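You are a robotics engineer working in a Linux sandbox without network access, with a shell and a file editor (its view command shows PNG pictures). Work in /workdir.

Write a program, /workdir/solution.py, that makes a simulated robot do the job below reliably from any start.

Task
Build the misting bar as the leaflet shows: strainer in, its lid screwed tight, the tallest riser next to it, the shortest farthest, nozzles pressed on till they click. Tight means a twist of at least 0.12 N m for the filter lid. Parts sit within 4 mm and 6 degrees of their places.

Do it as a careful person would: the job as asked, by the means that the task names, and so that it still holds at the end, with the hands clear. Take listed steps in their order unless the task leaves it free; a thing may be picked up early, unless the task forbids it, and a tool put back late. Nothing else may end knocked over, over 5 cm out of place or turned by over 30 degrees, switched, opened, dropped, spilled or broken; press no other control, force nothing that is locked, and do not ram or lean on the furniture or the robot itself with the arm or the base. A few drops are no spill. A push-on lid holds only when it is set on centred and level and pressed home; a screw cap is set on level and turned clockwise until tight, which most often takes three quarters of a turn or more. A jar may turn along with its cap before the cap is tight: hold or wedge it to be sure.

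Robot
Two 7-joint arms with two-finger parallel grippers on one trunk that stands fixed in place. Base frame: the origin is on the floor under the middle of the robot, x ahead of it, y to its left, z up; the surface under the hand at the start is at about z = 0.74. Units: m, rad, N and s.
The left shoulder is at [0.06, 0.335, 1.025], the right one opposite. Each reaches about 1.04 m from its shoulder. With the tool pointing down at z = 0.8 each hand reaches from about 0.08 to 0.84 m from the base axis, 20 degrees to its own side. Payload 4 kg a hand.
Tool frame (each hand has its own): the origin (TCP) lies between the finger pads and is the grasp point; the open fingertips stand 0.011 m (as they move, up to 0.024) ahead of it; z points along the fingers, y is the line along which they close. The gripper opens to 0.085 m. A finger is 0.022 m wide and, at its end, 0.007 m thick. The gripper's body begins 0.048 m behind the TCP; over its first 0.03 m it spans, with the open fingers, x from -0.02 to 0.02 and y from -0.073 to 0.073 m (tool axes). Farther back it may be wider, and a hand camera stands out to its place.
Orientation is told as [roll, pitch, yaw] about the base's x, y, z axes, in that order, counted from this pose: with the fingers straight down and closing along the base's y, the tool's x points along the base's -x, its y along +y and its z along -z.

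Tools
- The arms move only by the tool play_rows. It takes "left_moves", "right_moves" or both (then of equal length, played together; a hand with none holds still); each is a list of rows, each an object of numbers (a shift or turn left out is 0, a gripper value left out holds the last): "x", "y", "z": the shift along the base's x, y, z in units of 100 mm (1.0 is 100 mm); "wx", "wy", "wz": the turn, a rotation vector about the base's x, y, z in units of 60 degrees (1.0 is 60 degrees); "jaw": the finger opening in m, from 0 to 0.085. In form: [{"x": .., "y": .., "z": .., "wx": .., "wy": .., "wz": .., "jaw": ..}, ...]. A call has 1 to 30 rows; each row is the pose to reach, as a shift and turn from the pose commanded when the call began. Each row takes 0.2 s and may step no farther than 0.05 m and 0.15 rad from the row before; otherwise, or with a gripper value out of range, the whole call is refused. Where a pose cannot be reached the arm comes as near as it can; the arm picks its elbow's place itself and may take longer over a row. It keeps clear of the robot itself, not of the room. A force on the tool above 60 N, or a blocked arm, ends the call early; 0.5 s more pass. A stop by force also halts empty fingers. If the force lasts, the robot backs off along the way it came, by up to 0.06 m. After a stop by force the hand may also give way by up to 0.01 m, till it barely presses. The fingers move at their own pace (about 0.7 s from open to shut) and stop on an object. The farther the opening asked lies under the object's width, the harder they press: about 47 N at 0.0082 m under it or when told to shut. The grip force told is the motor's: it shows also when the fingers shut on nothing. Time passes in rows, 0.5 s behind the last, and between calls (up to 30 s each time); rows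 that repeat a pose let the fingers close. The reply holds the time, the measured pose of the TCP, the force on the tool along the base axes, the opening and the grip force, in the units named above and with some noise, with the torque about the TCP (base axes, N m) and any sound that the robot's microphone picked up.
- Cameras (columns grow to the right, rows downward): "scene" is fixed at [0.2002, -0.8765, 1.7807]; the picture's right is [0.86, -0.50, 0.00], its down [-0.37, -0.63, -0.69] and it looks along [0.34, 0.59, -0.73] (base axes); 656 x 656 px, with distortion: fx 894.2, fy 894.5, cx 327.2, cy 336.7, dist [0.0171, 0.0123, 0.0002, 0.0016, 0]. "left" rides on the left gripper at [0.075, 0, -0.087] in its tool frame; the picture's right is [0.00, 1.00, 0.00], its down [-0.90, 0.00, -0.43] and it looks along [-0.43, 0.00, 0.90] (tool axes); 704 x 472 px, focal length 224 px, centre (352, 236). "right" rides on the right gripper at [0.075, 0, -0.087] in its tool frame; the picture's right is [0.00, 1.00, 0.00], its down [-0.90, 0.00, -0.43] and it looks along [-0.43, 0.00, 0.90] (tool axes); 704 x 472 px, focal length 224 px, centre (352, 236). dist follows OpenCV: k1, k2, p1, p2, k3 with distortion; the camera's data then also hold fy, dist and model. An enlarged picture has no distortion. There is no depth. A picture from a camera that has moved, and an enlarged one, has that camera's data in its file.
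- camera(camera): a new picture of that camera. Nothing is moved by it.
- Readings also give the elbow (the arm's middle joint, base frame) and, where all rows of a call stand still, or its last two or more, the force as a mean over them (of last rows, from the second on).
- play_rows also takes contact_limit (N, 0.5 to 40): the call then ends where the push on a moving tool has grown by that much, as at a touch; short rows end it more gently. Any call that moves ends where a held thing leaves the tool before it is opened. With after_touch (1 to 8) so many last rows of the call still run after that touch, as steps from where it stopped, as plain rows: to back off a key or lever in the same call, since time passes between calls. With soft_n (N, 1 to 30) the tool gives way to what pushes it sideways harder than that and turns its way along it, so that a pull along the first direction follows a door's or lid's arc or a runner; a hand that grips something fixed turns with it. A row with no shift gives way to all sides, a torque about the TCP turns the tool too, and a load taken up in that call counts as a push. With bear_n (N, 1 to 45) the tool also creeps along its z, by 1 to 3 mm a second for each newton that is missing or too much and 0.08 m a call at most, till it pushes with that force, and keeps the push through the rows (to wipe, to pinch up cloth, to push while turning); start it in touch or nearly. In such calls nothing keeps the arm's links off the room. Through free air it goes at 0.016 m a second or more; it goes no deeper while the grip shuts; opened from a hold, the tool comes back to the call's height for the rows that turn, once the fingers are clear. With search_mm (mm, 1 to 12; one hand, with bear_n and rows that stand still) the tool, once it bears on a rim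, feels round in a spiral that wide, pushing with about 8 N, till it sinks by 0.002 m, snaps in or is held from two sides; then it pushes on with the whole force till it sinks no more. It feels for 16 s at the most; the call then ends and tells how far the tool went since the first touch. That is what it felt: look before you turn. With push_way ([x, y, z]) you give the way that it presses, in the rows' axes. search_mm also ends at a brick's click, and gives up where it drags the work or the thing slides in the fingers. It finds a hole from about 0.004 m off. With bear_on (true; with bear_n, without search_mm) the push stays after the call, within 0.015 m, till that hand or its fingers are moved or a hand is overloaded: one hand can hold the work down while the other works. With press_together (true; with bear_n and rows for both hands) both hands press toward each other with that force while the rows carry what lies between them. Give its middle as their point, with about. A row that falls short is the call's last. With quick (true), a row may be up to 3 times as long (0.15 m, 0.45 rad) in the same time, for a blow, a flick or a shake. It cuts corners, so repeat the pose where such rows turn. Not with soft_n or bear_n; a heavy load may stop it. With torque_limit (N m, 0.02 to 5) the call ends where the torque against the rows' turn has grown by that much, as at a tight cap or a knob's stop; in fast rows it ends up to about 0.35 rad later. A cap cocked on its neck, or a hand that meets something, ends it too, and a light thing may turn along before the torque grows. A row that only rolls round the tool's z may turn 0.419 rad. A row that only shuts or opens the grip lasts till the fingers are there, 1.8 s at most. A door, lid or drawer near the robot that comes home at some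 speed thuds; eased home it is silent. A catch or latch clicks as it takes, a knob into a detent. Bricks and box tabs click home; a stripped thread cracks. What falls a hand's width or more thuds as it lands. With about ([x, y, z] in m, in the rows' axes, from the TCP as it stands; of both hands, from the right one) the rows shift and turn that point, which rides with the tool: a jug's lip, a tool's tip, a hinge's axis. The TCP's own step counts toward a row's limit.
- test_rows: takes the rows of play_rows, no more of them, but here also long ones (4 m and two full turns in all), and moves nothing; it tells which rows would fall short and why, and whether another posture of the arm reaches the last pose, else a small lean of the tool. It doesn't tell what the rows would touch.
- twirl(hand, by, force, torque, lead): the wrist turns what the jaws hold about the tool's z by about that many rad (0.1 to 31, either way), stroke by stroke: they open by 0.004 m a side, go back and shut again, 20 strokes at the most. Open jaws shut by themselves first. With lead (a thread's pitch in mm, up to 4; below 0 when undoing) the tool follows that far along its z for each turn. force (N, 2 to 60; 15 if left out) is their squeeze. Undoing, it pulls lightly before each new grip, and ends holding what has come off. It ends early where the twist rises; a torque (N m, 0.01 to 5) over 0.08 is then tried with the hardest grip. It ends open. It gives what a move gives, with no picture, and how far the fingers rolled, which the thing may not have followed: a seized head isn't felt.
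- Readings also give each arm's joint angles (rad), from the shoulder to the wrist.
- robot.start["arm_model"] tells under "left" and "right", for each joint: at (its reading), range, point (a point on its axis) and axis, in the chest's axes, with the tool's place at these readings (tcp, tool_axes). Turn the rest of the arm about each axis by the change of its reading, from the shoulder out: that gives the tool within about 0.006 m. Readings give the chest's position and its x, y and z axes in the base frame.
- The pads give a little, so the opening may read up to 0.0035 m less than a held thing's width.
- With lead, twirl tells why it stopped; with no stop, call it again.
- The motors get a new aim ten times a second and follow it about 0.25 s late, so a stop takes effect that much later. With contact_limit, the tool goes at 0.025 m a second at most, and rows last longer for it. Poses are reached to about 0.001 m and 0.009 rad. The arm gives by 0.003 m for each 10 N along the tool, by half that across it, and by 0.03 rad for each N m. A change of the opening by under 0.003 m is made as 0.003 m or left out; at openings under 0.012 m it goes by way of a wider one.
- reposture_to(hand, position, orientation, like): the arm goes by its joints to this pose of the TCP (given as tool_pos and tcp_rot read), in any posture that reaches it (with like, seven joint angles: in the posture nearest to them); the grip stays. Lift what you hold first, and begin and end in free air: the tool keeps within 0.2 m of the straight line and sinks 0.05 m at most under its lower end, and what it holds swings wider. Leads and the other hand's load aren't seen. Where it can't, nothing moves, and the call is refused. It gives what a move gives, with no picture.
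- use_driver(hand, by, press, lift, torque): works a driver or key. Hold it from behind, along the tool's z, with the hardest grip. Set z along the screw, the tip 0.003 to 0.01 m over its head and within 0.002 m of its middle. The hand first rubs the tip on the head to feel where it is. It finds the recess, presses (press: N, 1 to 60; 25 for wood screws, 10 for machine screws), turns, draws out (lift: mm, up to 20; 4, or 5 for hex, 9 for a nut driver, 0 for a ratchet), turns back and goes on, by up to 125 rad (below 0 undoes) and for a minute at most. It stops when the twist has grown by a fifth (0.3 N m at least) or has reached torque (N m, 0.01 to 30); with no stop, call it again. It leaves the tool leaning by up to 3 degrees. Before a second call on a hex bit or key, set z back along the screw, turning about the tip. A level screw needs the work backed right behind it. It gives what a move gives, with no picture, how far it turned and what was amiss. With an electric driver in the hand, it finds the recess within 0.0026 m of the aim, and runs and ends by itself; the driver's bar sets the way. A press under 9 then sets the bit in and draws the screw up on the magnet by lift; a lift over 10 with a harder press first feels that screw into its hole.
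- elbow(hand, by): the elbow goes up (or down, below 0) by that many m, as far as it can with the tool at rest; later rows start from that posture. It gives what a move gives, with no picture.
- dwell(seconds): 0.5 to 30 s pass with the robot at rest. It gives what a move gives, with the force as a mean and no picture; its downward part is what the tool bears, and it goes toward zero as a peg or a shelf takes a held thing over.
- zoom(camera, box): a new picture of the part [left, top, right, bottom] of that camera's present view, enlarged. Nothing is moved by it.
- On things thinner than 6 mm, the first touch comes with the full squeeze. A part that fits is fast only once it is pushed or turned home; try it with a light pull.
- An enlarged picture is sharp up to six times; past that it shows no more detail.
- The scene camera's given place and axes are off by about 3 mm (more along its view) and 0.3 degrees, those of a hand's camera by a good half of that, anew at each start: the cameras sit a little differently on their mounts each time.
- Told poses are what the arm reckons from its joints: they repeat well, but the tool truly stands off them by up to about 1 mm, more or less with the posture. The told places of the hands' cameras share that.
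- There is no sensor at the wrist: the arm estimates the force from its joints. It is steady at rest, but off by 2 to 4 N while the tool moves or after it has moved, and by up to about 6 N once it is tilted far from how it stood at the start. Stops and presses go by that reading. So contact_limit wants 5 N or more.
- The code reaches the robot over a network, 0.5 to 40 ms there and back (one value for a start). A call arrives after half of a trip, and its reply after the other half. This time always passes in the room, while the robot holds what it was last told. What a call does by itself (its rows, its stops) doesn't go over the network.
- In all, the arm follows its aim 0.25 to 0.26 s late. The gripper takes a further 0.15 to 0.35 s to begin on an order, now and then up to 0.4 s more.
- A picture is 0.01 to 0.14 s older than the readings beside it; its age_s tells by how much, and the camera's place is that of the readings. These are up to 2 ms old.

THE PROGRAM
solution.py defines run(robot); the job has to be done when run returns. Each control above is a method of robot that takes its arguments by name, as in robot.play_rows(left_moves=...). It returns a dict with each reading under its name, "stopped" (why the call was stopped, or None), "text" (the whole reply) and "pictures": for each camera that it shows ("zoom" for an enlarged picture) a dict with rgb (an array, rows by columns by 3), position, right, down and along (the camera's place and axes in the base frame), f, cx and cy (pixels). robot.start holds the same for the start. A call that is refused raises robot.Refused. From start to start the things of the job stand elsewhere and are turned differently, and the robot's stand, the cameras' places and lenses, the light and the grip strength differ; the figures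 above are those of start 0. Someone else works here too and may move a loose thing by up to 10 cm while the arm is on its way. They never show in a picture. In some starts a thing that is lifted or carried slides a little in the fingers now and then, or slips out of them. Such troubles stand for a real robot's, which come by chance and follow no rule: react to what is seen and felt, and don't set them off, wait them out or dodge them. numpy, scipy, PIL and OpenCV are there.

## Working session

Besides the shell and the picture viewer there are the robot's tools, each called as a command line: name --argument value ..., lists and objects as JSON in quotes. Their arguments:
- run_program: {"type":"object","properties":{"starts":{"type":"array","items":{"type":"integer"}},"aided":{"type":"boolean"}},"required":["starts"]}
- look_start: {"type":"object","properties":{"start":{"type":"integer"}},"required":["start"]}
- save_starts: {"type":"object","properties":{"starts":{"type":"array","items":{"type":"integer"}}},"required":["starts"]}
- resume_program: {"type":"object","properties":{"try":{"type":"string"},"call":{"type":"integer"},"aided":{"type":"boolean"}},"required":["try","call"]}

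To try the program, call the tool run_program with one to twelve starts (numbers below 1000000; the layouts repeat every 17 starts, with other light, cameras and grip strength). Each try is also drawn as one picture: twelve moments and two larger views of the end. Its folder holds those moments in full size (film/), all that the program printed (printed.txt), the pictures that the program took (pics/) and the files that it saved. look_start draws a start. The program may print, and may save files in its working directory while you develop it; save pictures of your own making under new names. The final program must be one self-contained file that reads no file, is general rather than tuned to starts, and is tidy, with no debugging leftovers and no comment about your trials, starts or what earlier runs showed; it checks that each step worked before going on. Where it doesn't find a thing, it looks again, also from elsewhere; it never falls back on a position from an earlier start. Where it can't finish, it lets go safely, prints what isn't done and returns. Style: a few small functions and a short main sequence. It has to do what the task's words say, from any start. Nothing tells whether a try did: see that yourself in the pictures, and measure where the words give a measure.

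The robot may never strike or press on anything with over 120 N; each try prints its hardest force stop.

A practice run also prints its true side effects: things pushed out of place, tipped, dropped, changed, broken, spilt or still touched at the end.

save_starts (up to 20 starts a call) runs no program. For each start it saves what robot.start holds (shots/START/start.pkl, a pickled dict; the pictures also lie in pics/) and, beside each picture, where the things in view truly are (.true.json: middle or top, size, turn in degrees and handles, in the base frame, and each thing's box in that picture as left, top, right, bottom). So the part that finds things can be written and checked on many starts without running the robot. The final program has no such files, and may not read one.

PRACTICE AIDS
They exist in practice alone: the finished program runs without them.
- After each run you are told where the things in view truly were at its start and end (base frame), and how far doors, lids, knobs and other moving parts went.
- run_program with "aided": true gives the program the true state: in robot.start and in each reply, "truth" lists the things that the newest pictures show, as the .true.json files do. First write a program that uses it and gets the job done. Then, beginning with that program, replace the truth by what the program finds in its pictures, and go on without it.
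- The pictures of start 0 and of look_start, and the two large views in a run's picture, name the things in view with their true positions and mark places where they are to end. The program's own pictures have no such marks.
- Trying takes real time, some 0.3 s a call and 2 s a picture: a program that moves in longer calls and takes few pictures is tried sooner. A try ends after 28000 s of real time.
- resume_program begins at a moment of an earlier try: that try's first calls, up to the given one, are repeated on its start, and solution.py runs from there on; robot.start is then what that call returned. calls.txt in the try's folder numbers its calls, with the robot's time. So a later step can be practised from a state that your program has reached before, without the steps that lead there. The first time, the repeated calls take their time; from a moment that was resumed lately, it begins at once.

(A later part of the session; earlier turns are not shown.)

```bash
cd /workdir && cat src/a_head.py src/e_plan.py src/d_arm.py
```

```text
"""Builds the misting bar: strainer, filter lid, three risers and three nozzles.

Each part is found by fitting its outline to the hand cameras' pictures, taken in a grasp that is clear of its
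neighbours, measured again in the hand and lowered into its seat by feel. Every step is checked. After any trouble
the robot looks over what is built and goes on with the first seat that is not done.
"""
import heapq
from collections import Counter
from dataclasses import dataclass, replace
from functools import cache, cached_property
from itertools import cycle, islice, product, takewhile

import cv2
import numpy as np
from scipy.spatial.transform import Rotation

MM = 1e-3
X, Y, Z = np.eye(3)
TABLE_Z, BOARD_Z, PLATE_Z, RACK_Z = 0.740, 0.752, 0.758, 0.780


class Trouble(Exception):
    """A step did not go as planned."""


# ---------------------------------------------------------------- geometry

def unit(v):
    return v / np.maximum(np.linalg.norm(v, axis=-1, keepdims=True), 1e-12)


def turn(rotvec):
    return Rotation.from_rotvec(rotvec).as_matrix()


def angle(a, b):
    return np.arctan2(np.linalg.norm(np.cross(a, b)), a @ b)


def swing(a, b):
    """Rotation vector of the shortest turn that takes direction a to direction b."""
    return unit(np.cross(a, b) + 1e-9 * np.cross(a, [0.6, 0.7, 0.4])) * angle(a, b)


def around(count):
    return np.arange(count) * 2 * np.pi / count


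def circle(radius, count):
    """Points on a level circle about the origin."""
    return radius * np.c_[np.cos(around(count)), np.sin(around(count)), np.zeros(count)]


@dataclass(frozen=True, eq=False)
class Pose:
    """A frame: its origin p and its axes, the columns of R."""
    p: np.ndarray
    R: np.ndarray

    def __matmul__(self, other):
        return Pose(self.place(other.p), self.R @ other.R)

    def __add__(self, shift):
        return Pose(self.p + shift, self.R)

    def place(self, points):
        return self.p + np.asarray(points) @ self.R.T

    def local(self, points):
        return (points - self.p) @ self.R

    def inverse(self):
        return Pose(-self.p @ self.R, self.R.T)


@dataclass(frozen=True, eq=False)
class Solid:
    """A box about a frame's origin, or with two half sizes a cylinder along its z."""
    frame: Pose
    half: tuple

    def distance(self, points):
        local = self.frame.local(points)
        if len(self.half) == 2:
            local = np.stack([np.hypot(local[..., 0], local[..., 1]), local[..., 2]], -1)
        beyond = abs(local) - self.half
        return np.linalg.norm(beyond.clip(0), axis=-1) + beyond.max(-1).clip(None, 0)


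def block(frame, low, high):
    return Solid(Pose(frame.place(np.add(low, high) / 2), frame.R), tuple(np.subtract(high, low) / 2))


def clearance(points, solids):
    return min((solid.distance(points).min() for solid in solids), default=np.inf)


@dataclass(frozen=True, eq=False)
class Shape:
    """A body of revolution: its section as (radius, height over the foot) in mm."""
    name: str
    section: tuple
    crown: float = 1.0      # how much of its top shows when it stands in a socket
    grips: tuple = ()       # heights at which to take it
    jaw: float = 0.0        # the opening asked for to hold it
    bands: tuple = ()       # (colour, from height, to height in mm, weight), the most telling one first

    @cached_property
    def corners(self):
        return np.array(self.section) * MM

    @cached_property
    def radius(self):
        return self.corners[:, 0].max()

    @cached_property
    def length(self):
        return self.corners[:, 1].max()

    @cached_property
    def waist(self):
        """The height at which it has its most telling colour."""
        return np.mean(self.bands[0][1:3]) * MM

    @cached_property
    def raster(self):
        """The inside of the section in cells of 0.1 mm, with an empty border."""
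        cells = np.zeros((round(self.length * 1e4) + 3, round(self.radius * 1e4) + 3), np.uint8)
        cv2.fillPoly(cells, [np.round(self.corners * 1e4 + [0, 1]).astype(np.int32)], 1)
        return cv2.erode(cells, np.ones((3, 3), np.uint8))

    def contains(self, points):
        row = np.clip(points[..., 2] * 1e4 + 1.5, 0, self.raster.shape[0] - 1)
        col = np.clip(np.hypot(points[..., 0], points[..., 1]) * 1e4 + 0.5, 0, self.raster.shape[1] - 1)
        return self.raster[row.astype(int), col.astype(int)] > 0


def riser(name, length):
    section = ((0, 0), (7.45, 0), (7.45, 22.6), (7.45, 23.4), (7.45, length - 12), (5, length - 12), (5, length - 2),
               (3.5, length), (0, length))
    return Shape(name, section, crown=0.03, grips=((length - 30) * MM, 0.05))


RISERS = riser("tall riser", 142), riser("medium riser", 112), riser("short riser", 82)
STRAINER = Shape("strainer", ((0, 0), (12.5, 0), (14.4, 2), (14.4, 8), (13.8, 8.2), (13.8, 37.8), (14.4, 38),
                              (14.4, 50), (12.5, 52), (0, 52)), crown=0.012, grips=(0.047,), jaw=0.023,
                 bands=(("red", 38, 52, 1), ("grey", 8.2, 37.8, 0.3), ("red", 0, 8, 1)))
LID = Shape("filter lid", ((0, 20), (21, 20), (21, 0), (25.3, 0), (25.2, 33.6), (0, 33.6)),
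            grips=(0.018,), jaw=0.045, bands=(("lid", 0, 34, 1),))
NOZZLE = Shape("nozzle", ((0, 12), (5.3, 12), (5.3, 0), (9.95, 0), (9.95, 17.9), (5.8, 23), (4.1, 23.1), (4.1, 26.9),
                          (0, 28)), grips=(0.009, 0.012), bands=(("blue", 0, 23, 1), ("brass", 23.1, 28, 3)))
BOWL = Shape("bowl", ((15.1, 0), (20.1, 0), (20.1, 38), (15.1, 38)), crown=0.002)
PORT = Shape("port", ((7.7, 0), (11.7, 0), (11.7, 19.5), (11.7, 23.5), (7.7, 23.5)), crown=0.0045)


@dataclass(frozen=True, eq=False)
class Seat:
    """The place of one part in the finished bar."""
    name: str
    shape: Shape
    host: Shape         # what the part goes into or onto; its foot is at SOCKET_Z
    y: float            # along the manifold, from its middle
    rim: float          # the part starts to go in this high over the host's foot
    depth: float        # and then goes this far
    force: float        # under at most this push
    entered: float = 3.2 * MM       # felt deeper than this, it is in the opening and not on the rim


SOCKET_Z, BOWL_Y, PORT_YS = 0.789, 0.0935, (0.0135, -0.0515, -0.1165)
STRAINER_SEAT = Seat("strainer in the bowl", STRAINER, BOWL, BOWL_Y, BOWL.length, BOWL.length, 4)
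LID_SEAT = Seat("lid on the bowl", LID, STRAINER, BOWL_Y, BOWL.length, 0.007, 4)
RISER_SEATS = [Seat(f"{r.name} in its port", r, PORT, y, PORT.length, PORT.length, 12) for r, y in zip(RISERS, PORT_YS)]
NOZZLE_SEATS = [Seat(f"nozzle on the {r.name}", NOZZLE, r, y, r.length, 0.012, 28, 1.8 * MM)
                for r, y in zip(RISERS, PORT_YS)]
SEATS = [STRAINER_SEAT, LID_SEAT, *RISER_SEATS, *NOZZLE_SEATS]


@dataclass(frozen=True, eq=False)
class Part:
    """A shape in its place. The lowest `hidden` metres of it are out of sight."""
    shape: Shape
    foot: np.ndarray
    axis: np.ndarray
    hidden: float = -1.0
    score: float = 0.0

    def at(self, height):
        return self.foot + height * self.axis

    @property
    def middle(self):
        """The middle of what is in sight."""
        return self.at((max(self.hidden, 0) + self.shape.length) / 2)

    @cached_property
    def frame(self):
        return Pose(self.foot, turn(swing(Z, self.axis)))

    @cached_property
    def solid(self):
        return Solid(self.frame + self.axis * self.shape.length / 2, (self.shape.radius, self.shape.length / 2))

    def moved(self, pose):
        return replace(self, foot=pose.place(self.foot), axis=pose.R @ self.axis)

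    def shifted(self, shift):
        return replace(self, foot=self.foot + shift)

    def turned(self, rotation, pivot):
        return self.moved(Pose(pivot - rotation @ pivot, rotation))

    def surface(self, low=0.0, high=1.0):
        """Points round the corners of its section, between two heights."""
        corners = self.shape.corners[abs(2 * self.shape.corners[:, 1] - low - high) < high - low + 1e-5]
        r, z, a = np.broadcast_arrays(*corners.T[..., None], around(20))
        return self.frame.place(np.stack([r * np.cos(a), r * np.sin(a), z], -1).reshape(-1, 3))


# ---------------------------------------------------------------- planning

BITE = 6 * MM       # the fingertips reach this far past the middle of a grip, twice as far across a thick part
STANDOFF = 0.06     # the hand waits this far back from a grip
LIFT = 0.035        # lifts a part by this much before it moves on
HOVER = 0.035       # and holds a part this high over its seat
CHOICES = 16        # so many of the best options are tested for reach
PITCHES = 0, 0.12, -0.12, 0.3, -0.3, 0.5, -0.5, 0.75, -0.75     # of a hand that only shifts a part
SLANTS = {0: 0, 12: 0.1, 25: 0.1, -25: 0.6, 75: 0.2, 83: 0.05, 90: 0, 97: 0.2, 105: 0.8}     # degrees: cost


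@dataclass(frozen=True, eq=False)
class Grasp:
    part: Part
    pose: Pose
    width: float
    opening: float


def best_first(options, full_cost):
    """Yields the options, given as (least cost, option), by that cost plus the one that is slow to work out."""
    heap = [(cost, False, index, option) for index, (cost, option) in enumerate(options) if cost < np.inf]
    heapq.heapify(heap)
    while heap:
        cost, complete, index, option = heapq.heappop(heap)
        if complete:
            yield cost, option
        elif (more := full_cost(option)) < np.inf:
            heapq.heappush(heap, (cost + more, True, index, option))


def crowding(poses, gap, solids, margin=MM):
    """A cost for how close the hand comes to the solids in these poses; infinite within the margin."""
    points = np.vstack([pose.place(hand_points(round(gap / MM))) for pose in poses])
    cost = 0
    for solid in solids:
        room = solid.distance(points).min()
        if room < margin:
            return np.inf
        cost += 2 * ramp(room, 0.007, 0) ** 2
    return cost


def carried_points(arm):
    """Points on the hand and on what it holds, in the tool frame."""
    points, held = hand_points(round(arm.reading("finger_gap") / MM)), arm.held
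    return np.vstack([points, held.surface(), np.linspace(held.foot, held.at(held.shape.length))]) if held else points


def route(arm, goal, solids, then=()):
    """The lowest clear path to the goal, if the arm can follow it and then go on through the further poses."""
    start, points = arm.pose, carried_points(arm)
    room = min(0.02, clearance(start.place(points), solids) - MM, clearance(goal.place(points), solids) - MM)
    farther = max(start, goal, key=lambda pose: pose.p[0])
    for aside, far_way in product((0, 0.2 * arm.sign)[:1 + (farther.p[0] > 0.7)], (False, True)):
        for level in np.arange(min(start.p[2], goal.p[2]), 1.15, 0.025):
            over_start, over_goal = (arm.within_reach(pose + [0, aside * (pose is farther), max(level - pose.p[2], 0)])
                                     for pose in (start, goal))
            path = glide(start, over_start) + glide(over_start, over_goal, 0.02, far_way) + glide(over_goal, goal)
            if all(clearance(pose.place(points), solids) >= room for pose in path[::-1]):
                if arm.can_follow(path + list(then)):
                    return path
                break
    return None


def turning_poses(arm, bench, height):
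    """An upright and a level pose beside the manifold, between which the joints swing the hand without a detour."""
    rotation = turn(bench.manifold.p[1] / 0.55 * Z)
    frame = Pose(arm.shoulder - rotation @ arm.shoulder + height * Z, rotation)
    return (frame @ Pose(np.array([0.54, 0.28 * arm.sign, 0.025]), OVERVIEW),
            frame @ Pose(np.array([0.67, 0.28 * arm.sign, 0]), LEVEL))


def room_to_turn(arm, upright, level, solids):
    """Whether the hand and its load stay clear as they swing out and down between the two poses."""
    line, points = glide(upright, level), carried_points(arm)
    arc = [pose + np.sin(np.pi * k / len(line)) * np.array([0.08, 0, -0.065]) for k, pose in enumerate(line, 1)]
    return all(clearance(pose.place(points), solids) > 0.015 for pose in arc)


def grip_pose(point, x, z, part):
    bite = min(BITE * (2 - abs(z @ part.axis)), part.shape.radius - 2.5 * MM)
    return Pose(point + z * (bite - fingertip(2 * part.shape.radius)), np.c_[x, np.cross(z, x), z])


def side_grip(part, height, slant, roll):
    """A grip across the part. At slant 0 the fingers point down its axis, at 90 its top is on the camera's side."""
    across, slant = part.frame.R @ turn(roll * Z) @ X, np.radians(slant)
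    return grip_pose(part.at(height), np.sin(slant) * part.axis + np.cos(slant) * across,
                     np.sin(slant) * across - np.cos(slant) * part.axis, part)


def upright_over(held, foot, heading):
    """The tool pose that holds the part upright with its foot here, the hand heading this way."""
    level = Pose(0 * Z, turn(swing(held.axis, Z)))
    rotation = turn((heading - heading_of(level)) * Z) @ level.R
    return Pose(foot - rotation @ held.foot, rotation)


def heading_of(pose):
    """The way that a level hand points; for an upright one, the side that its camera is on."""
    return np.arctan2(pose.R[0, 1], -pose.R[1, 1])


def rank_seatings(arm, held, seat, bench, solids):
    """The ways to seat a held part, best first, each as the poses of a first look, over the host and in it."""
    options = []
    for heading in around(36):
        over = upright_over(held, bench.host(seat).at(seat.rim) + HOVER * Z, heading)
        for aside in ([-0.08, 0.1, 0], [-0.08, -0.1, 0]) if is_level(over) else ([-0.065, 0, 0],):
            poses = [over + turn(heading * Z) @ aside, over, over + (4 * MM - HOVER - seat.depth) * Z]
            options.append((max(map(arm.strain, poses)), poses))

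    def crowded(poses):
        first, over, home = poses
        level = [first] + glide(first, over)
        if clearance(np.vstack([pose.place(held.surface()) for pose in level]), solids) < 8 * MM:
            return np.inf
        return crowding(level + [home], 2 * held.shape.radius + 0.01, solids)

    return best_first(options, crowded)


def seating_grips(arm, part, seat, bench):
    """Yields (cost, tool pose) for the grips from which the part can go straight to its seat."""
    solids = bench.solids(without=[part])
    level = np.arctan2(*(part.frame.R[2, 1::-1] * -1))
    for (rank, height), (slant, cost) in product(enumerate(part.shape.grips), SLANTS.items()):
        poses = [side_grip(part, height, slant, level + roll) for roll in around(60)]
        poses = [pose for pose in poses if pose.R[2, 2] < -0.6]
        if poses and (slant < 45 or height < 0.06):     # a level hand that grips high up hides the seat
            placing, _ = next(rank_seatings(arm, part.moved(poses[0].inverse()), seat, bench, solids), (np.inf, None))
            yield from ((cost + 0.3 * rank + placing, pose) for pose in poses)


def shifting_grips(part):
    """Yields (cost, tool pose) for grips that are good enough to put a part down elsewhere, on its side if need be."""
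    heading = np.arctan2(part.axis[1], part.axis[0])
    for yaw, pitch, tilt in product(heading + around(24), PITCHES, (0, 0.1, -0.1)):
        x, y, z = (turn(yaw * Z) @ turn(pitch * Y) @ turn(tilt * X) @ DOWNWARD).T
        cost = 3 * abs(np.sin(2 * angle(y, part.axis))) + abs(pitch) + 2 * abs(tilt)
        if z @ part.axis < 0.8:
            for aside, shy in product((0, 3.5, -3.5, 6.5, -6.5), (0, 2.5, 4.5) if abs(pitch) > 0.2 else (0,)):
                pose = grip_pose(part.middle + aside * MM * x, x, z, part)
                yield cost + (aside / 9) ** 2 + (shy / 3) ** 2, backed(pose, shy * MM)


def waypoints(grip):
    """The poses before a grip, at it and after it."""
    return [backed(grip, STANDOFF), grip, grip + LIFT * Z]


def plan_grasp(arm, bench, grips, margin):
    """The best of the grips, given as (cost, tool pose) for each part, that the arm can get to, and the path there."""
    options = []
    for part, poses in grips.items():
        surface = part.surface()
        for cost, pose in poses:
            width = 2 * abs(pose.local(surface)[:, 1]).max()
            cost += sum(2 for failed in bench.failed_grasps if near(failed, pose, 0.015, 0.3))
            cost += max(map(arm.strain, waypoints(pose)))
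            options += [(cost + extra, Grasp(part, pose, width, width + play))
                        for play, extra in ((0.016, 0), (0.01, 0.3), (0.007, 0.8)) if width + play < 0.085]
    others = {part: sorted(bench.solids(without=[part]), key=lambda s: s.distance(part.middle)) for part in grips}

    def crowded(grasp):
        approach = [backed(grasp.pose, distance) for distance in (0, 0.02, 0.04)]
        return (crowding(approach, grasp.opening, others[grasp.part], margin)
                + crowding([grasp.pose], 0.085, [grasp.part.solid]))

    for _, grasp in islice(best_first(options, crowded), CHOICES):
        goal, *then = waypoints(grasp.pose)
        if path := route(arm, goal, bench.solids(), then):
            return grasp, path
    return None


# ---------------------------------------------------------------- the arms

DOWNWARD = np.diag([-1.0, 1.0, -1.0])           # the tool's axes at roll, pitch and yaw 0
OVERVIEW = turn(-0.26 * Y) @ turn(np.pi * Z) @ DOWNWARD     # the camera looks straight down
LEVEL = turn(-1.55 * Y) @ turn(np.pi * Z) @ DOWNWARD        # the fingers point ahead, the camera is on top
UPRIGHT_JOINTS, LEVEL_JOINTS = [0.3, 0.3, 0.3, 1.55, 0, 1.07, 0], [0.2, 0.9, 0, 2.2, 0, -1.5, 0]    # the elbow is high
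WRIST, REACH = 0.31, 0.733      # from the TCP to the wrist, and at most from there to the shoulder


def fingertip(gap):
    """How far ahead of the TCP the fingertips stand at this opening."""
    return np.sqrt(0.057 ** 2 - (gap / 2 - 0.0055) ** 2) - 0.0327


@cache
def hand_points(gap_mm):
    """Points on the hand, its camera and the wrist, in the tool frame."""
    h, t = gap_mm / 2, fingertip(gap_mm * MM) / MM
    boxes = [((-11, h, t - 37), (11, h + 7, t), 4), ((-7.5, h + 7, t - 40), (7.5, h + 13, t - 6), 5),
             ((-13.5, h, t - 55), (13.5, h + 30, t - 40), 8), ((-18, h, t - 72), (18, min(h + 42, 73), t - 55), 10),
             ((-20, 0, -95), (20, 73, -48), 11), ((-62, 0, -122), (-35, 15, -80), 11),
             ((60, 0, -115), (100, 16, -80), 11), ((38, 0, -162), (80, 47, -136), 14),
             ((-38, 0, -340), (38, 38, -95), 14)]
    points = np.array([point for low, high, step in boxes
                       for point in product(*(np.linspace(a, b, int((b - a) / step) + 2) for a, b in zip(low, high)))
                       if point[0] in (low[0], high[0]) or point[1] == high[1] or point[2] in (low[2], high[2])])
    return np.vstack([points, points * [1, -1, 1]]) * MM


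def glide(start, end, step=0.04, far_way=False):
    """Poses along a straight line, no farther apart than rows may be, the wrist rolling the near or the far way."""
    lean = swing(start.R[:, 2], end.R[:, 2])
    roll = Rotation.from_matrix((turn(lean) @ start.R).T @ end.R).as_rotvec()[2]
    roll -= far_way * np.copysign(2 * np.pi, roll)
    count = int(max(np.linalg.norm(end.p - start.p) / step, np.hypot(np.linalg.norm(lean), roll) / 0.12)) + 1
    return [Pose(start.p + u * (end.p - start.p), turn(u * lean) @ start.R @ turn(u * roll * Z))
            for u in np.arange(1, count + 1) / count]


def backed(pose, distance):
    return pose + -distance * pose.R[:, 2]


def near(a, b, distance, rotation):
    return np.linalg.norm(a.p - b.p) < distance and Rotation.from_matrix(a.R.T @ b.R).magnitude() < rotation


def is_level(pose):
    return pose.R[2, 2] > -0.55


class Arm:
    def __init__(self, robot, side, readings):
        self.robot, self.side, self.readings = robot, side, readings
        self.sign = 1 if side == "left" else -1
        self.shoulder = np.array([0.06, 0.335 * self.sign, 1.025])
        self.held = None        # the part in the hand, in the tool frame
        self.aim = None         # the commanded pose, while something keeps the tool from reaching it
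        self.range_factor = 1   # the held part's distance from the camera as felt, over that as seen
        self.unloaded = 0       # the upward force that is read with nothing touched
        self.clicked = False
        picture = self.look()
        self.mount = self.pose.inverse() @ Pose(picture.eye, picture.axes.T)
        self.focal, self.size = picture.f, np.array(picture.rgb.shape[1::-1])

    def reading(self, name):
        return np.array(self.readings[f"{self.side}_{name}"])

    @property
    def pose(self):
        rotation = Rotation.from_euler("xyz", self.reading("tcp_rot")).as_matrix()
        return Pose(self.reading("tool_pos"), rotation @ DOWNWARD)

    @property
    def eye(self):
        return self.pose.place(self.mount.p)

    @property
    def load(self):
        """The part in the hand, in the base frame."""
        return self.held and self.held.moved(self.pose)

    def look(self):
        return Picture(self.robot.camera(camera=self.side)["pictures"][self.side])

    def zoom(self, parts, past_load=False):
        """An enlarged picture round these parts."""
        points = np.vstack([part.surface(part.hidden) for part in parts])
        local = (self.pose @ self.mount).local(points)
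        depth = local[:, 2:].clip(0.02)
        where, margin = self.focal * local[:, :2] / depth + self.size / 2, self.focal * 0.012 / depth.mean()
        low, high = (where.min(0) - margin).clip(0, self.size), (where.max(0) + margin).clip(0, self.size)
        half = np.maximum((high - low) / 2, 40)
        middle = ((low + high) / 2).clip(half, self.size - half)
        box = np.round([*(middle - half), *(middle + half)]).astype(int).tolist()
        return Picture(self.robot.zoom(camera=self.side, box=box)["pictures"]["zoom"], past_load and self.load or None)

    def act(self, control, **arguments):
        """Runs a control that moves the robot, and returns why it stopped, if it did."""
        try:
            reply = getattr(self.robot, control)(**arguments)
        except self.robot.Refused as refusal:
            raise Trouble(f"{control} was refused: {refusal}") from refusal
        self.readings.update(reply)
        self.clicked |= any(sound in str(reply.get("heard")) for sound in ("snap", "click"))
        return reply["stopped"]

    def rows(self, path):
        """The path as rows. Their turns run on past half a turn."""
        start, rows, last = self.aim or self.pose, [], np.zeros(3)
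        for pose in path:
            rotvec = Rotation.from_matrix(pose.R @ start.R.T).as_rotvec()
            last = min(rotvec, rotvec - 2 * np.pi * unit(rotvec), key=lambda r: np.linalg.norm(r - last))
            values = np.r_[(pose.p - start.p) / 0.1, last / (np.pi / 3)].tolist()
            rows.append(dict(zip(("x", "y", "z", "wx", "wy", "wz"), values)))
        return {f"{self.side}_moves": rows}

    def can_follow(self, path):
        samples = [path[i] for i in np.linspace(0, len(path) - 1, min(len(path), 30)).round().astype(int)]
        try:
            return "fall short" not in self.robot.test_rows(**self.rows(samples))["text"]
        except self.robot.Refused:
            return False

    def play(self, path, touching=False, **options):
        stopped = self.act("play_rows", **self.rows(path), **options)
        self.aim = path[-1]
        if stopped or not touching and (near(self.pose, self.aim, 2 * MM, 0.025) or self.can_follow(path[-1:])):
            self.aim = None
        if "blocked" in str(stopped):
            raise Trouble(f"the {self.side} arm is blocked")
        return stopped

    def follow(self, path):
        path = (glide(self.aim, self.pose) if self.aim else []) + path
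        for first in range(0, len(path), 20):
            if stopped := self.play(path[first:first + 20]):
                raise Trouble(f"the {self.side} arm stopped: {stopped}")
        if not near(self.pose, path[-1], 0.01, 0.08):
            raise Trouble(f"the {self.side} arm fell short")

    def is_unwound(self):
        return abs(self.reading("joint angles") - UPRIGHT_JOINTS)[2:].max() < 1.5

    def reposture(self, goal):
        """Goes by the joints to a pose in free air, ending with the elbow up and the wrist unwound.

        Where the arm finds no such way, it goes part of the way by rows and tries from there.
        """
        if self.pose.p[2] < goal.p[2] - 0.06:
            self.move(Pose(np.r_[self.pose.p[:2] - 0.03 * X[:2], goal.p[2] - 0.05], self.pose.R))
        for _ in range(4):
            try:
                stopped = self.act("reposture_to", hand=self.side, position=goal.p.tolist(),
                                   orientation=Rotation.from_matrix(goal.R @ DOWNWARD).as_euler("xyz").tolist(),
                                   like=LEVEL_JOINTS if is_level(goal) else UPRIGHT_JOINTS)
            except Trouble:
                ways = [glide(self.pose, goal, far_way=far_way) for far_way in (False, True)]
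                path = next(filter(self.can_follow, ways), ways[0])
                self.follow(path[:len(path) // 2 + 1])
                continue
            self.aim = None
            if stopped:
                raise Trouble(f"the {self.side} arm stopped: {stopped}")
            return
        self.move(goal)

    def move(self, goal, step=0.03):
        self.follow(glide(self.pose, goal, step))

    def feel(self, goal, step):
        """Moves toward the goal till it touches something, and returns how far short it is."""
        path = glide(self.pose, goal, max(step, np.linalg.norm(goal.p - self.pose.p) / 29))
        self.unloaded, self.clicked = self.reading("wrist_force")[2], False
        self.play(path, touching=True, contact_limit=8)
        return np.linalg.norm(goal.p - self.pose.p)

    def push_down(self, force, farthest):
        """Steps down till something clicks, the push has reached the force, or the tool has gone that far.

        The arm bends under the push, so each step also steers the tool back onto its line.
        """
        line, lowest = self.pose, self.pose.p[2] - farthest
        while not self.clicked and self.reading("wrist_force")[2] - self.unloaded < force and self.pose.p[2] > lowest:
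            aim, bend = self.aim or self.pose, Rotation.from_matrix(line.R @ self.pose.R.T).as_rotvec()
            step = Pose(aim.p + (line.p - self.pose.p) * [0.8, 0.8, 0] - 2 * MM * Z, turn(0.8 * bend) @ aim.R)
            if aim.p[2] < lowest - 0.03 or self.play([step], touching=True):
                break

    def ease_off(self):
        if self.aim:
            self.move(self.pose)

    def set_jaw(self, opening):
        self.act("play_rows", **{f"{self.side}_moves": [{"jaw": float(min(opening, 0.085))}]})

    def holds(self):
        """Whether the part that was taken is still between the fingers."""
        return bool(self.held and self.reading("grasp_force") > 5
                    and self.reading("finger_gap") > max(self.held.shape.jaw + MM, 4 * MM))

    def within_reach(self, pose):
        """The pose, drawn toward the shoulder on its level as far as the arm's length asks."""
        x, y, z = backed(pose, WRIST).p - self.shoulder
        excess = np.hypot(x, y) - np.sqrt(max((REACH - 0.008) ** 2 - z ** 2, 0.01))
        return pose + -max(excess, 0) * unit(np.array([x, y, 0]))

    def strain(self, pose):
        """How awkward a pose is: near the end of the arm's reach, or with the wrist rolled far.

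        A hand that leans swings its elbow out, and on the left there is a wall.
        """
        wrist = backed(pose, WRIST).p - self.shoulder
        reach, easy = np.linalg.norm(wrist), (unit(wrist * [1, 1, 0]) + Z) @ pose.R
        if reach > REACH or (self.side == "left" and pose.R[2, 2] > -0.8 and wrist[1] > -0.15):
            return np.inf
        return (max(reach - 0.65, 0.42 - reach, 0) / 0.07) ** 2 + (np.arctan2(easy[1], easy[0]) / 2.2) ** 4
```

```bash
cd /workdir && cat src/c_scene.py; cat dev/t_room.py; cat dev/build.sh; cat dev/hook.py; ls runs | tail -30
```

```text
# ---------------------------------------------------------------- the bench

FAINT, FOUND, SURE = 0.35, 0.45, 0.58       # the score a fit needs, by how much else speaks for it
UPRIGHT = (0.02, 0.02, 2 * MM, 0.005)       # how loosely a guess is held, see fit
STANDING = (0.02, 0.02, 5 * MM, 0.003)
RESTING = (0.02, 0.02, 5 * MM, 0.3)
FREE = (0.02, 0.02, 0.02, 0.2)
AXES = [turn(a * Z) @ turn(tilt * Y) @ Z for tilt in np.linspace(0, np.pi, 9)
        for a in around(max(1, round(24 * np.sin(tilt))))]
YAWS = np.radians(np.arange(-20, 21))
HOLES = [(x, 0, -0.024) for x in (-0.06, 0, 0.06)]      # their bottoms, from the middle of the rack's top


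def yaw_of(pose):
    return np.arctan2(pose.R[1, 0], pose.R[0, 0])


def grid_in(frame):
    """The cells of GRID as x and y in a level frame."""
    return np.moveaxis((GRID - frame.p[:2]) @ frame.R[:2, :2], -1, 0)


def swayed(part):
    """Guesses for a part that stands loosely in a hole and may lean in it."""
    return [replace(part, foot=part.foot + way, axis=unit(part.middle - part.foot + 5 * way))
            for way in circle(2 * MM, 8)]


def leaning(shape, middle, axis, sight):
    """Guesses for a rod that lies as it seems, or leans along the line of sight; a list for each way round."""
    axes = [unit(turn(yaw * Z) @ axis + tilt * unit(sight))
            for tilt in (0, 0.15, -0.15, 0.3, -0.3, 0.55, -0.55) for yaw in (0, 0.03, -0.03)]
    rises = [sight / sight[2] * (abs(a[2]) - abs(axis[2])) * shape.length / 2 for a in axes]
    return [[Part(shape, middle + rise - way * a * shape.length / 2, way * a) for a, rise in zip(axes, rises)]
            for way in (1, -1)]


def likeliest(parts):
    return max(parts, key=lambda part: part.score)


def socketed(shape, foot):
    return Part(shape, foot, Z, hidden=shape.length - shape.crown)


class Bench:
    """What is known about the things on the table."""

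    def __init__(self, pictures):
        score, self.board = next(match(pictures, "board", BOARD_Z, [(0, 0, 0.128, 0.328)], [(0, 0, 0.15, 0.35)], YAWS))
        if score < 0.4:
            raise Trouble("the board is not in sight")
        x, y = grid_in(self.board)
        self.on_board = (abs(x) < 0.1) & (abs(y) < 0.3)
        _, self.leaflet = next(match(pictures, "white", TABLE_Z, [(0.005, 0, 0.005, 0.21)], [(0, 0, 0.01, 0.225)],
                                     YAWS, (abs(x - 0.2) < 0.07) & (abs(y) < 0.25), merge=np.fmin))
        x, y = grid_in(self.leaflet)
        self.on_table = ((x < 0.005) | (abs(y) > 0.21 + x)) & (abs(GRID[..., 1] - self.board.p[1]) < 0.69)
        self.manifold, self.rack, self.rack_score = self.board, None, 0.2
        if not (self.find_manifold(pictures) and self.find_rack(pictures)):
            raise Trouble("the manifold or the rack is not in sight")
        self.manifold = max((self.manifold, self.manifold @ Pose(0 * Z, turn(np.pi * Z))), key=lambda way: sum(
            np.nansum(p.sample(p.colours["brass"], way.place(np.linspace([[0, 0.125, 0.016]], [[0, 0.15, 0.016]]))))
            for p in pictures))
        self.loose, self.failed_grasps = [], []
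        self.released = {}      # where a part of each shape has last left the hand
        self.filled = set()     # the seats that have their parts
        self.screwed = 0.0      # how far the lid has been screwed down

    def find_manifold(self, pictures):
        """Finds the two bright strips of the manifold's plate."""
        strips, surround = ([(side * x, 0, u, v) for side in (-1, 1)]
                            for x, u, v in ((0.035, 0.01, 0.1515), (0.045, 0.02, 0.165)))
        score, plate = next(match(pictures, "light", PLATE_Z, strips, surround,
                                  yaw_of(self.manifold) + 1.5 * YAWS, self.on_board))
        if score > FAINT:
            self.manifold = plate
        return score > FAINT

    def find_rack(self, pictures):
        """Finds the bright top of the risers' rack. It is fixed to the board, so the clearest sight of it is kept."""
        for picture in pictures:
            score, top = next(match([picture], "light", RACK_Z, [(0, 0, 0.095, 0.02)], [(0, 0, 0.103, 0.028)],
                                    [yaw_of(self.board)], self.on_board))
            if score > self.rack_score:
                self.rack, self.rack_score = top, score
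        return self.rack is not None

    def socket(self, y):
        return self.manifold.place([0, y, SOCKET_Z - self.manifold.p[2]])

    def host(self, seat):
        return socketed(seat.host, self.socket(seat.y))

    def seated(self, seat, host=None):
        depth = seat.depth + self.screwed * (seat is LID_SEAT)
        return Part(seat.shape, (host or self.host(seat)).at(seat.rim - depth), Z)

    def built(self):
        return [self.seated(seat) for seat in SEATS if seat in self.filled]

    def solids(self, without=()):
        """Everything that a hand can run into."""
        leaning = self.leaflet @ Pose(0 * Z, turn(0.45 * Y))
        fixed = [block(self.board, (-0.7, -1.5, -0.2), (0.7, 1.5, TABLE_Z - BOARD_Z)),
                 block(self.board, (-0.129, -0.329, -0.1), (0.129, 0.329, 0)),
                 block(self.rack, (-0.095, -0.02, -0.1), (0.095, 0.02, 0)),
                 block(leaning, (0, -0.213, -0.05), (0.2, 0.213, 0.3)),
                 block(self.manifold, (-0.045, -0.152, -0.1), (0.045, 0.152, 0)),
                 block(self.manifold, (-0.014, -0.152, -0.1), (0.014, 0.152, 0.03)),
                 *(block(self.manifold, (-0.017, y - 0.005, -0.1), (0.017, y + 0.005, 0.033)) for y in (-0.084, 0.046)),
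                 Solid(Pose(self.socket(BOWL_Y), self.manifold.R), (0.025, 0.023))]
        parts = [socketed(BOWL, self.socket(BOWL_Y))] + [socketed(PORT, self.socket(y)) for y in PORT_YS]
        return fixed + [part.solid for part in parts + self.built() + self.loose if part not in without]

    def floor(self, points):
        """The height of the manifold's plate, the board or the table at these points."""
        levels = (self.manifold, [0.045, 0.152]), (self.board, [0.126, 0.326])
        return np.select([(abs(frame.local(points)[..., :2]) < half).all(-1) for frame, half in levels],
                         [PLATE_Z, BOARD_Z], TABLE_Z)

    def perch(self, eye, spot):
        """The height of the rack's or the lid's top, if something seen in line with the spot has to lie on it."""
        tops = [block(self.rack, (-0.092, -0.017, -MM), (0.092, 0.017, MM))]
        if LID_SEAT in self.filled:
            tops.append(Solid(Pose(self.seated(LID_SEAT).at(LID.length), self.rack.R), (0.022, MM)))
        return max((top.frame.p[2] for top in tops
                    if top.distance(spot + (spot - eye) * (top.frame.p - spot)[2] / (spot - eye)[2]) < 0), default=0)

    def settle(self, part, eye):
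        """Puts a part level and on what is under it, where that is within the doubt of one look."""
        flat = np.ptp(self.floor(part.surface())) == 0
        for axis in (Z, unit(part.axis * [1, 1, 0])):
            if angle(part.axis, axis) < (0.25 if flat and part.shape.bands else 0.08):
                part = part.turned(turn(swing(part.axis, axis)), part.middle)
        sight, points = part.middle - eye, part.surface()
        gap = (points[:, 2] - self.floor(points).clip(self.perch(eye, part.middle) * bool(part.shape.bands))).min()
        return part.shifted(sight * gap / -sight[2]) if gap < 0.08 * -sight[2] else part

    def resting(self, shape, eye, spot, axis):
        """A guess: the part rests with this axis, its telling colour in line with the spot."""
        part, sight = Part(shape, spot - shape.waist * axis, axis), spot - eye
        for _ in range(2):
            under = max(self.floor(part.middle), self.perch(eye, spot))
            part = part.shifted(sight * (part.surface()[:, 2].min() - under) / -sight[2])
        return part

    def look_at(self, arm, shape, spot, earlier=None):
        """Works out how a coloured part lies whose telling colour shows at the spot.

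        Seen end on, its lean is hard to tell: it is taken to stand, or to lie as it did, unless that clearly fails.
        """
        guesses = [self.resting(shape, arm.eye, spot, axis) for axis in AXES]
        picture, likely = arm.zoom(guesses), earlier or guesses[0]
        expected = locate([likely], picture, STANDING if likely.axis[2] > 0.7 else RESTING)
        other = locate(guesses, picture, RESTING)
        doubt = 0.22 if earlier and expected.score > FOUND else 0.1
        return self.settle(other if other.score > expected.score + doubt else expected, arm.eye)

    def look_again(self, arm, part):
        """Finds a loose part anew, near where it was."""
        if part.shape.bands:
            return self.look_at(arm, part.shape, part.at(part.shape.waist), part)
        if part.hidden > 0:
            return locate([part], arm.zoom([part]), UPRIGHT)
        return self.look_at_rod(arm, part.shape, part.middle, part.axis)

    def look_at_rod(self, arm, shape, middle, axis):
        ways = leaning(shape, middle, axis, middle - arm.eye)
        picture = arm.zoom(ways[0])
        return self.settle(likeliest(locate(guesses, picture, RESTING, 0, 0.024) for guesses in ways), arm.eye)

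    def sits(self, arm, seat, host=None):
        """Whether the part is to be seen in its seat."""
        home = self.seated(seat, host)
        if seat.host in (BOWL, PORT):
            home = socketed(seat.shape, home.foot)
        picture = arm.zoom([home])
        part = locate([home], picture, (0.02, 0.02, 4 * MM, 0.03))
        if seat.shape.bands:
            ring = part.at(seat.shape.waist) + circle(0.7 * seat.shape.radius, 16)[None]
            if np.nan_to_num(picture.sample(picture.colours[seat.shape.bands[0][0]], ring)).mean() < 0.3:
                return False
        return part.score > (FAINT if seat.shape.bands else SURE) and np.linalg.norm(part.middle - home.middle) < 0.018

    def spots(self, picture, matches, known):
        """The first few matches, but not those that a known part accounts for."""
        for _, spot in takewhile(lambda found: found[0] > 0.25, islice(matches, 8)):
            if clearance(np.linspace(spot.p, picture.eye, 200), [part.solid for part in known]) > 4 * MM:
                yield spot

    def find_coloured(self, arm, picture, shape):
        size = 0.9 * shape.radius
        matches = match([picture], shape.bands[0][0], 0.77, [(0, 0, size, size)], [(0, 0, 2 * size, 2 * size)],
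                        where=self.on_table, apart=2 * size)
        for spot in self.spots(picture, matches, [part for part in self.built() if part.shape is shape]):
            yield self.look_at(arm, shape, spot.p)

    def find_standing(self, arm, shapes, foot):
        guesses = [socketed(shape, foot) for shape in shapes]
        picture = arm.zoom(guesses)
        for spread in [[guess] for guess in guesses], map(swayed, guesses):
            part = likeliest(locate(some, picture, UPRIGHT) for some in spread)
            if part.score > SURE:
                return [part]
        return []

    def find_fallen(self, arm, picture, shape):
        """Yields what may be a riser outside the rack: standing where it left the hand, lying or leaning."""
        if shape in self.released:
            steps = np.arange(-3, 4) * 0.015
            feet = [self.released[shape] * [1, 1, 0] + [x, y, 0] for x, y in product(steps, steps)]
            guesses = [Part(shape, foot + self.floor(foot) * Z, Z) for foot in feet]
            rough = locate(guesses, arm.zoom(guesses), UPRIGHT, 0, 0.01)
            part = locate([rough], arm.zoom([rough]), UPRIGHT)
            yield replace(socketed(shape, part.foot), score=part.score)
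        half = shape.length / 2
        matches = match([picture], "rod", 0.754, [(0, 0, half, 0.007)], [(0, 0, half + 0.01, 0.016)],
                        around(72)[:36], self.on_table, apart=0.04)
        for spot in self.spots(picture, matches, [part for part in self.loose + self.built() if part.shape in RISERS]):
            sight = spot.p - picture.eye
            middle = spot.p + sight * (spot.p[2] - self.floor(spot.p) - shape.radius) / -sight[2]
            yield self.look_at_rod(arm, shape, middle, spot.R[:, 0])

    def survey(self, arm, wanted, strict=True):
        """Finds the manifold and the loose parts in the arm's present view. `wanted` lists the shapes to expect.

        Standing risers are told apart only from close by; those far off are left as they are known.
        """
        def close(point):
            return np.linalg.norm((point - arm.eye)[:2]) < 0.25

        picture, risers = arm.look(), [shape for shape in RISERS if shape in wanted]
        if abs(arm.eye - self.manifold.p)[1] < 0.4:
            self.find_manifold([picture])
        if close(self.rack.p):
            self.find_rack([picture])
        self.loose = [part for part in self.loose if part.hidden > 0 and not close(part.foot)]
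        self.note((part for foot in self.rack.place(HOLES) if risers and close(foot)
                   for part in self.find_standing(arm, risers, foot)), wanted)
        for shape in dict.fromkeys(wanted):
            if shape.bands:
                self.note(self.find_coloured(arm, picture, shape), wanted)
            elif shape is wanted[0] and not self.having(shape):
                need = SURE + 0.1 * strict
                self.note((part for part in self.find_fallen(arm, picture, shape) if part.score > need), wanted)

    def note(self, parts, wanted):
        for part in sorted(parts, key=lambda p: -p.score):
            if (part.score > FOUND and len(self.having(part.shape)) < wanted.count(part.shape)
                    and clearance(part.middle, [other.solid for other in self.loose]) > 0):
                self.loose.append(part)

    def having(self, shape):
        return [part for part in self.loose if part.shape is shape]


import sys; sys.path.insert(0,'/workdir/dev')
from dbg import *
S=load()
for s in range(17):
    o=ov(s); b=S.Bench([S.Picture(o[k]) for k in ('left','right')])
    T=[t for t in o['left']['truth'] if 'lid' in t['name']][0]
    b.loose=[S.Part(S.LID,np.r_[T['centre'][:2],.752],S.Z)]
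    class A:
        sign=1; shoulder=np.array([.06,.335,1.025]); held=S.Part(S.STRAINER,np.array([-.047,0,.011]),S.X)
        def reading(s,n): return .028
    print(s,next((h for h in np.arange(.885,1.05,.015) if S.room_to_turn(A(),*S.turning_poses(A(),b,h),b.solids())),0).round(3),end=' | ')
cd /workdir; cat src/*.py > solution.py; if [ -n "$1" ]; then cat dev/hook.py >> solution.py; [ -f "dev/$1.py" ] && cat dev/$1.py >> solution.py; fi; python3 -m pyflakes solution.py 2>/dev/null | head; python3 -c "import ast;ast.parse(open('solution.py').read())"; wc -l solution.py


# ======== dev hooks
import time as _t, traceback as _tb, sys as _sys
from PIL import Image as _I
np.set_printoptions(precision=1, suppress=True, linewidth=220)
_S = {'n': 0, 'job': None, 'truth': None}
_LOG = open('log.txt', 'w'); _CASES = []
def _log(*a):
    j = _S['job']; print(f"[{j.left.readings['clock'] if j and hasattr(j,'left') else 0:6.1f}]", *a, file=_LOG, flush=True)
def _mm(v): return (np.asarray(v) * 1e3).round(1)
def _ov(part, pics, tag):
    ims = []
    for p in pics:
        im = p.rgb.astype(np.uint8).copy(); u = p.project(outline(part, p)[0])
        for a in u: cv2.circle(im, (int(a[0]), int(a[1])), 1, (255, 255, 0), -1)
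        u = p.project(part.surface(part.hidden)); c = (u.min(0) + u.max(0)) / 2; h = int(np.clip((u.max(0) - u.min(0)).max() * .75, 30, 400))
        ims.append(cv2.resize(cv2.getRectSubPix(im, (2 * h, 2 * h), (float(np.clip(c[0], 0, 703)), float(np.clip(c[1], 0, 471)))), (240, 240), interpolation=cv2.INTER_AREA))
    im = np.hstack(ims); _S['n'] += 1
    cv2.putText(im, f"{_S['n']} {tag} {part.score:.2f}", (2, 14), 0, .5, (255, 255, 255), 1, cv2.LINE_AA)
    _I.fromarray(im).save(f"f{_S['n']:03d}_{tag}.jpg", quality=85)
def _vs(part):
    T = [t for t in _S['truth'] or [] if part.shape.name in t['name']]
    if not T: return ''
    mid = part.at(part.shape.length / 2); t = min(T, key=lambda t: np.linalg.norm(t['centre'] - mid))
    return f"err {_mm(mid - t['centre'])} tilt {t['tilt']}"
def _wrapfit(name):
    f = globals()[name]
    def g(a, pics, *r, **k):
        out = f(a, pics, *r, **k); pics = pics if isinstance(pics, list) else [pics]; _S['last'] = pics; who = _sys._getframe(1).f_code.co_name
        if name == 'locate': _CASES.append(dict(who=who, t=_S['job'].left.readings['clock'], guesses=[(x.shape.name, x.foot, x.axis, x.hidden) for x in a], r=r, k=k, pics=[(p.f, p.centre, p.eye) for p in pics], truth=_S['truth'], out=(out.foot, out.axis, out.score), n=_S['n'] + 1))
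        n = 1
        while who in ('<genexpr>', 'likeliest'): n += 1; who = _sys._getframe(n).f_code.co_name
        if who == 'look_at_rod': who = 'rod'
        if who == 'sits':
            if out.score > _S.get('best', (Part(0, 0, 0, score=-1),))[0].score: _S['best'] = out, pics
        elif who not in ('locate', '<listcomp>', 'look_at') and (who not in ('find_standing', 'rod') or out.score > .5):
            _ov(out, pics, who[:11]); _log(f"   fit#{_S['n']} {who} {out.shape.name} {out.score:.2f} foot {_mm(out.foot)} tilt {np.degrees(angle(out.axis, Z)):.1f}", _vs(out))
        return out
    globals()[name] = g
_wrapfit('locate'); _wrapfit('fit')
def _wrap(cls, name, show=None):
    f = getattr(cls, name)
    def g(self, *a, **k):
        if cls is Job: _S['job'] = self
        t0 = _t.process_time()
        if cls is Job and name not in ('go_high', 'measure_held', 'take', 'present', 'lower'): _log(name, *[getattr(x, 'name', getattr(x, 'side', '')) for x in a])
        out = f(self, *a, **k)
        try:
            if show: show(self, a, out)
        except Exception: _log('HOOK', _tb.format_exc()[-300:])
        return out
    setattr(cls, name, g)
def _st(arm): return f"{arm.side} p {_mm(arm.pose.p)} q {' '.join('%.2f' % v for v in arm.reading('joint angles'))} F {arm.reading('wrist_force')} gap {_mm(arm.reading('finger_gap'))} gf {arm.reading('grasp_force')} elb {_mm(arm.reading('elbow')).round()}"
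for _n in ('install', 'tighten', 'set_down', 'press', 'search', 'inspect', 'look_round'): _wrap(Job, _n)
_wrap(Job, 'take', lambda s, a, o: _log('  took', _st(a[0]), 'opening', _mm(a[1].opening), 'tool tilt %.0f' % np.degrees(angle(a[1].pose.R[:, 2], -Z)), 'beta %.0f' % np.degrees(np.arctan2(a[1].pose.R[:, 0] @ a[1].part.axis, -a[1].pose.R[:, 2] @ a[1].part.axis))))
_wrap(Job, 'present', lambda s, a, o: _log('  presented heading %.0f' % np.degrees(o[0]), _st(a[0])))
_wrap(Bench, 'sits', lambda s, a, o: (_log('  sits', a[1].name, o, '%.2f' % _S['best'][0].score, _mm(_S['best'][0].foot), _vs(_S['best'][0])), _ov(*_S['best'], 'sits'), _S.pop('best')))
def _looked(s, a, o): _ov(o, _S['last'], 'look_at'); _log(f"   fit#{_S['n']} look_at {o.shape.name} {o.score:.2f} foot {_mm(o.foot)} tilt {np.degrees(angle(o.axis, Z)):.1f}", _vs(o))
_wrap(Bench, 'look_at', _looked)
def _followed(s, a, o):
    e = s.reading('elbow')
    if e[1] > .52 or e[2] < 1.05 or e[1] < -.72: _log('  elbow', _st(s))
_wrap(Arm, 'act', _followed)
_wrap(Arm, 'feel', lambda s, a, o: _sys._getframe(2).f_code.co_name != 'lower' and _log('  feel short', _mm(o), 'lat', _mm(s.pose.p - a[0].p)[:2], 'F', s.reading('wrist_force'), 'stop' if s.readings['stopped'] else ''))
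_pd = Arm.push_down
def _push(s, f, far):
    _S['curve'] = []; z = s.pose.p[2]; _pd(s, f, far)
    if f > 4: _log('  pushed', _mm(s.pose.p), 'F', s.reading('wrist_force'), 'from', s.unloaded, 'click', s.clicked, ' '.join('%.1f/%.0f' % ((z - a) * 1e3, b - s.unloaded) for a, b in _S['curve']))
Arm.push_down = _push
_wrap(Arm, 'play', lambda s, a, o: _S.setdefault('curve', []).append((s.pose.p[2], s.reading('wrist_force')[2])))
_wrap(Job, 'lower', lambda s, a, o: _log('  lowered depth', _mm(o), 'lat', _mm(a[0].load.foot - a[2])[:2], 'F', a[0].reading('wrist_force'), 'k %.3f' % a[0].range_factor))
def _acted(s, a, o):
    r = s.readings
    if a[0] == 'elbow': return _log('  lifted elbow', _st(s))
    if a[0] != 'play_rows' or (o and 'as much as was asked' not in o) or r.pop('heard', None): _log('  act', a[0], o, _st(s), r.get('fingers rolled') if a[0] == 'twirl' else '', str(r['text'].split('heard')[1][:30]) if 'heard' in r['text'] else '')
_wrap(Arm, 'act', _acted)
def _tested(s, a, o):
    if not o: _log('  unreachable', s.side, _mm(a[0][-1].p), _S.get('text', '')[-150:])
_wrap(Arm, 'can_follow', _tested)
class _R:
    def __init__(s, r): s.r = r; s.Refused = r.Refused; s.start = r.start
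    def __getattr__(s, n):
        def g(**k):
            o = getattr(s.r, n)(**k)
            if n in ('camera', 'zoom') and o.get('truth'): _S['truth'] = o['truth']
            if n == 'test_rows': _S['text'] = o['text']
            return o
        return g
_print = print
def print(*a, **k):
    if 'file' not in k: _log('>>', *a)
    _print(*a, **k)
_run = run
def run(robot):
    try: _run(_R(robot))
    except Exception: _log(_tb.format_exc()); raise
    finally:
        import pickle; pickle.dump(_CASES, open('cases.pkl', 'wb'))
    _log('cpu', _t.process_time())
044_start79
044_start81
044_start82
044_start83
045_start100
045_start101
045_start85
045_start86
045_start87
045_start90
045_start92
045_start93
045_start94
045_start95
045_start96
045_start98
046_start200
046_start201
046_start202
046_start203
046_start204
046_start205
046_start206
046_start207
046_start208
046_start209
046_start210
046_start211
048_start205
049_start205
```

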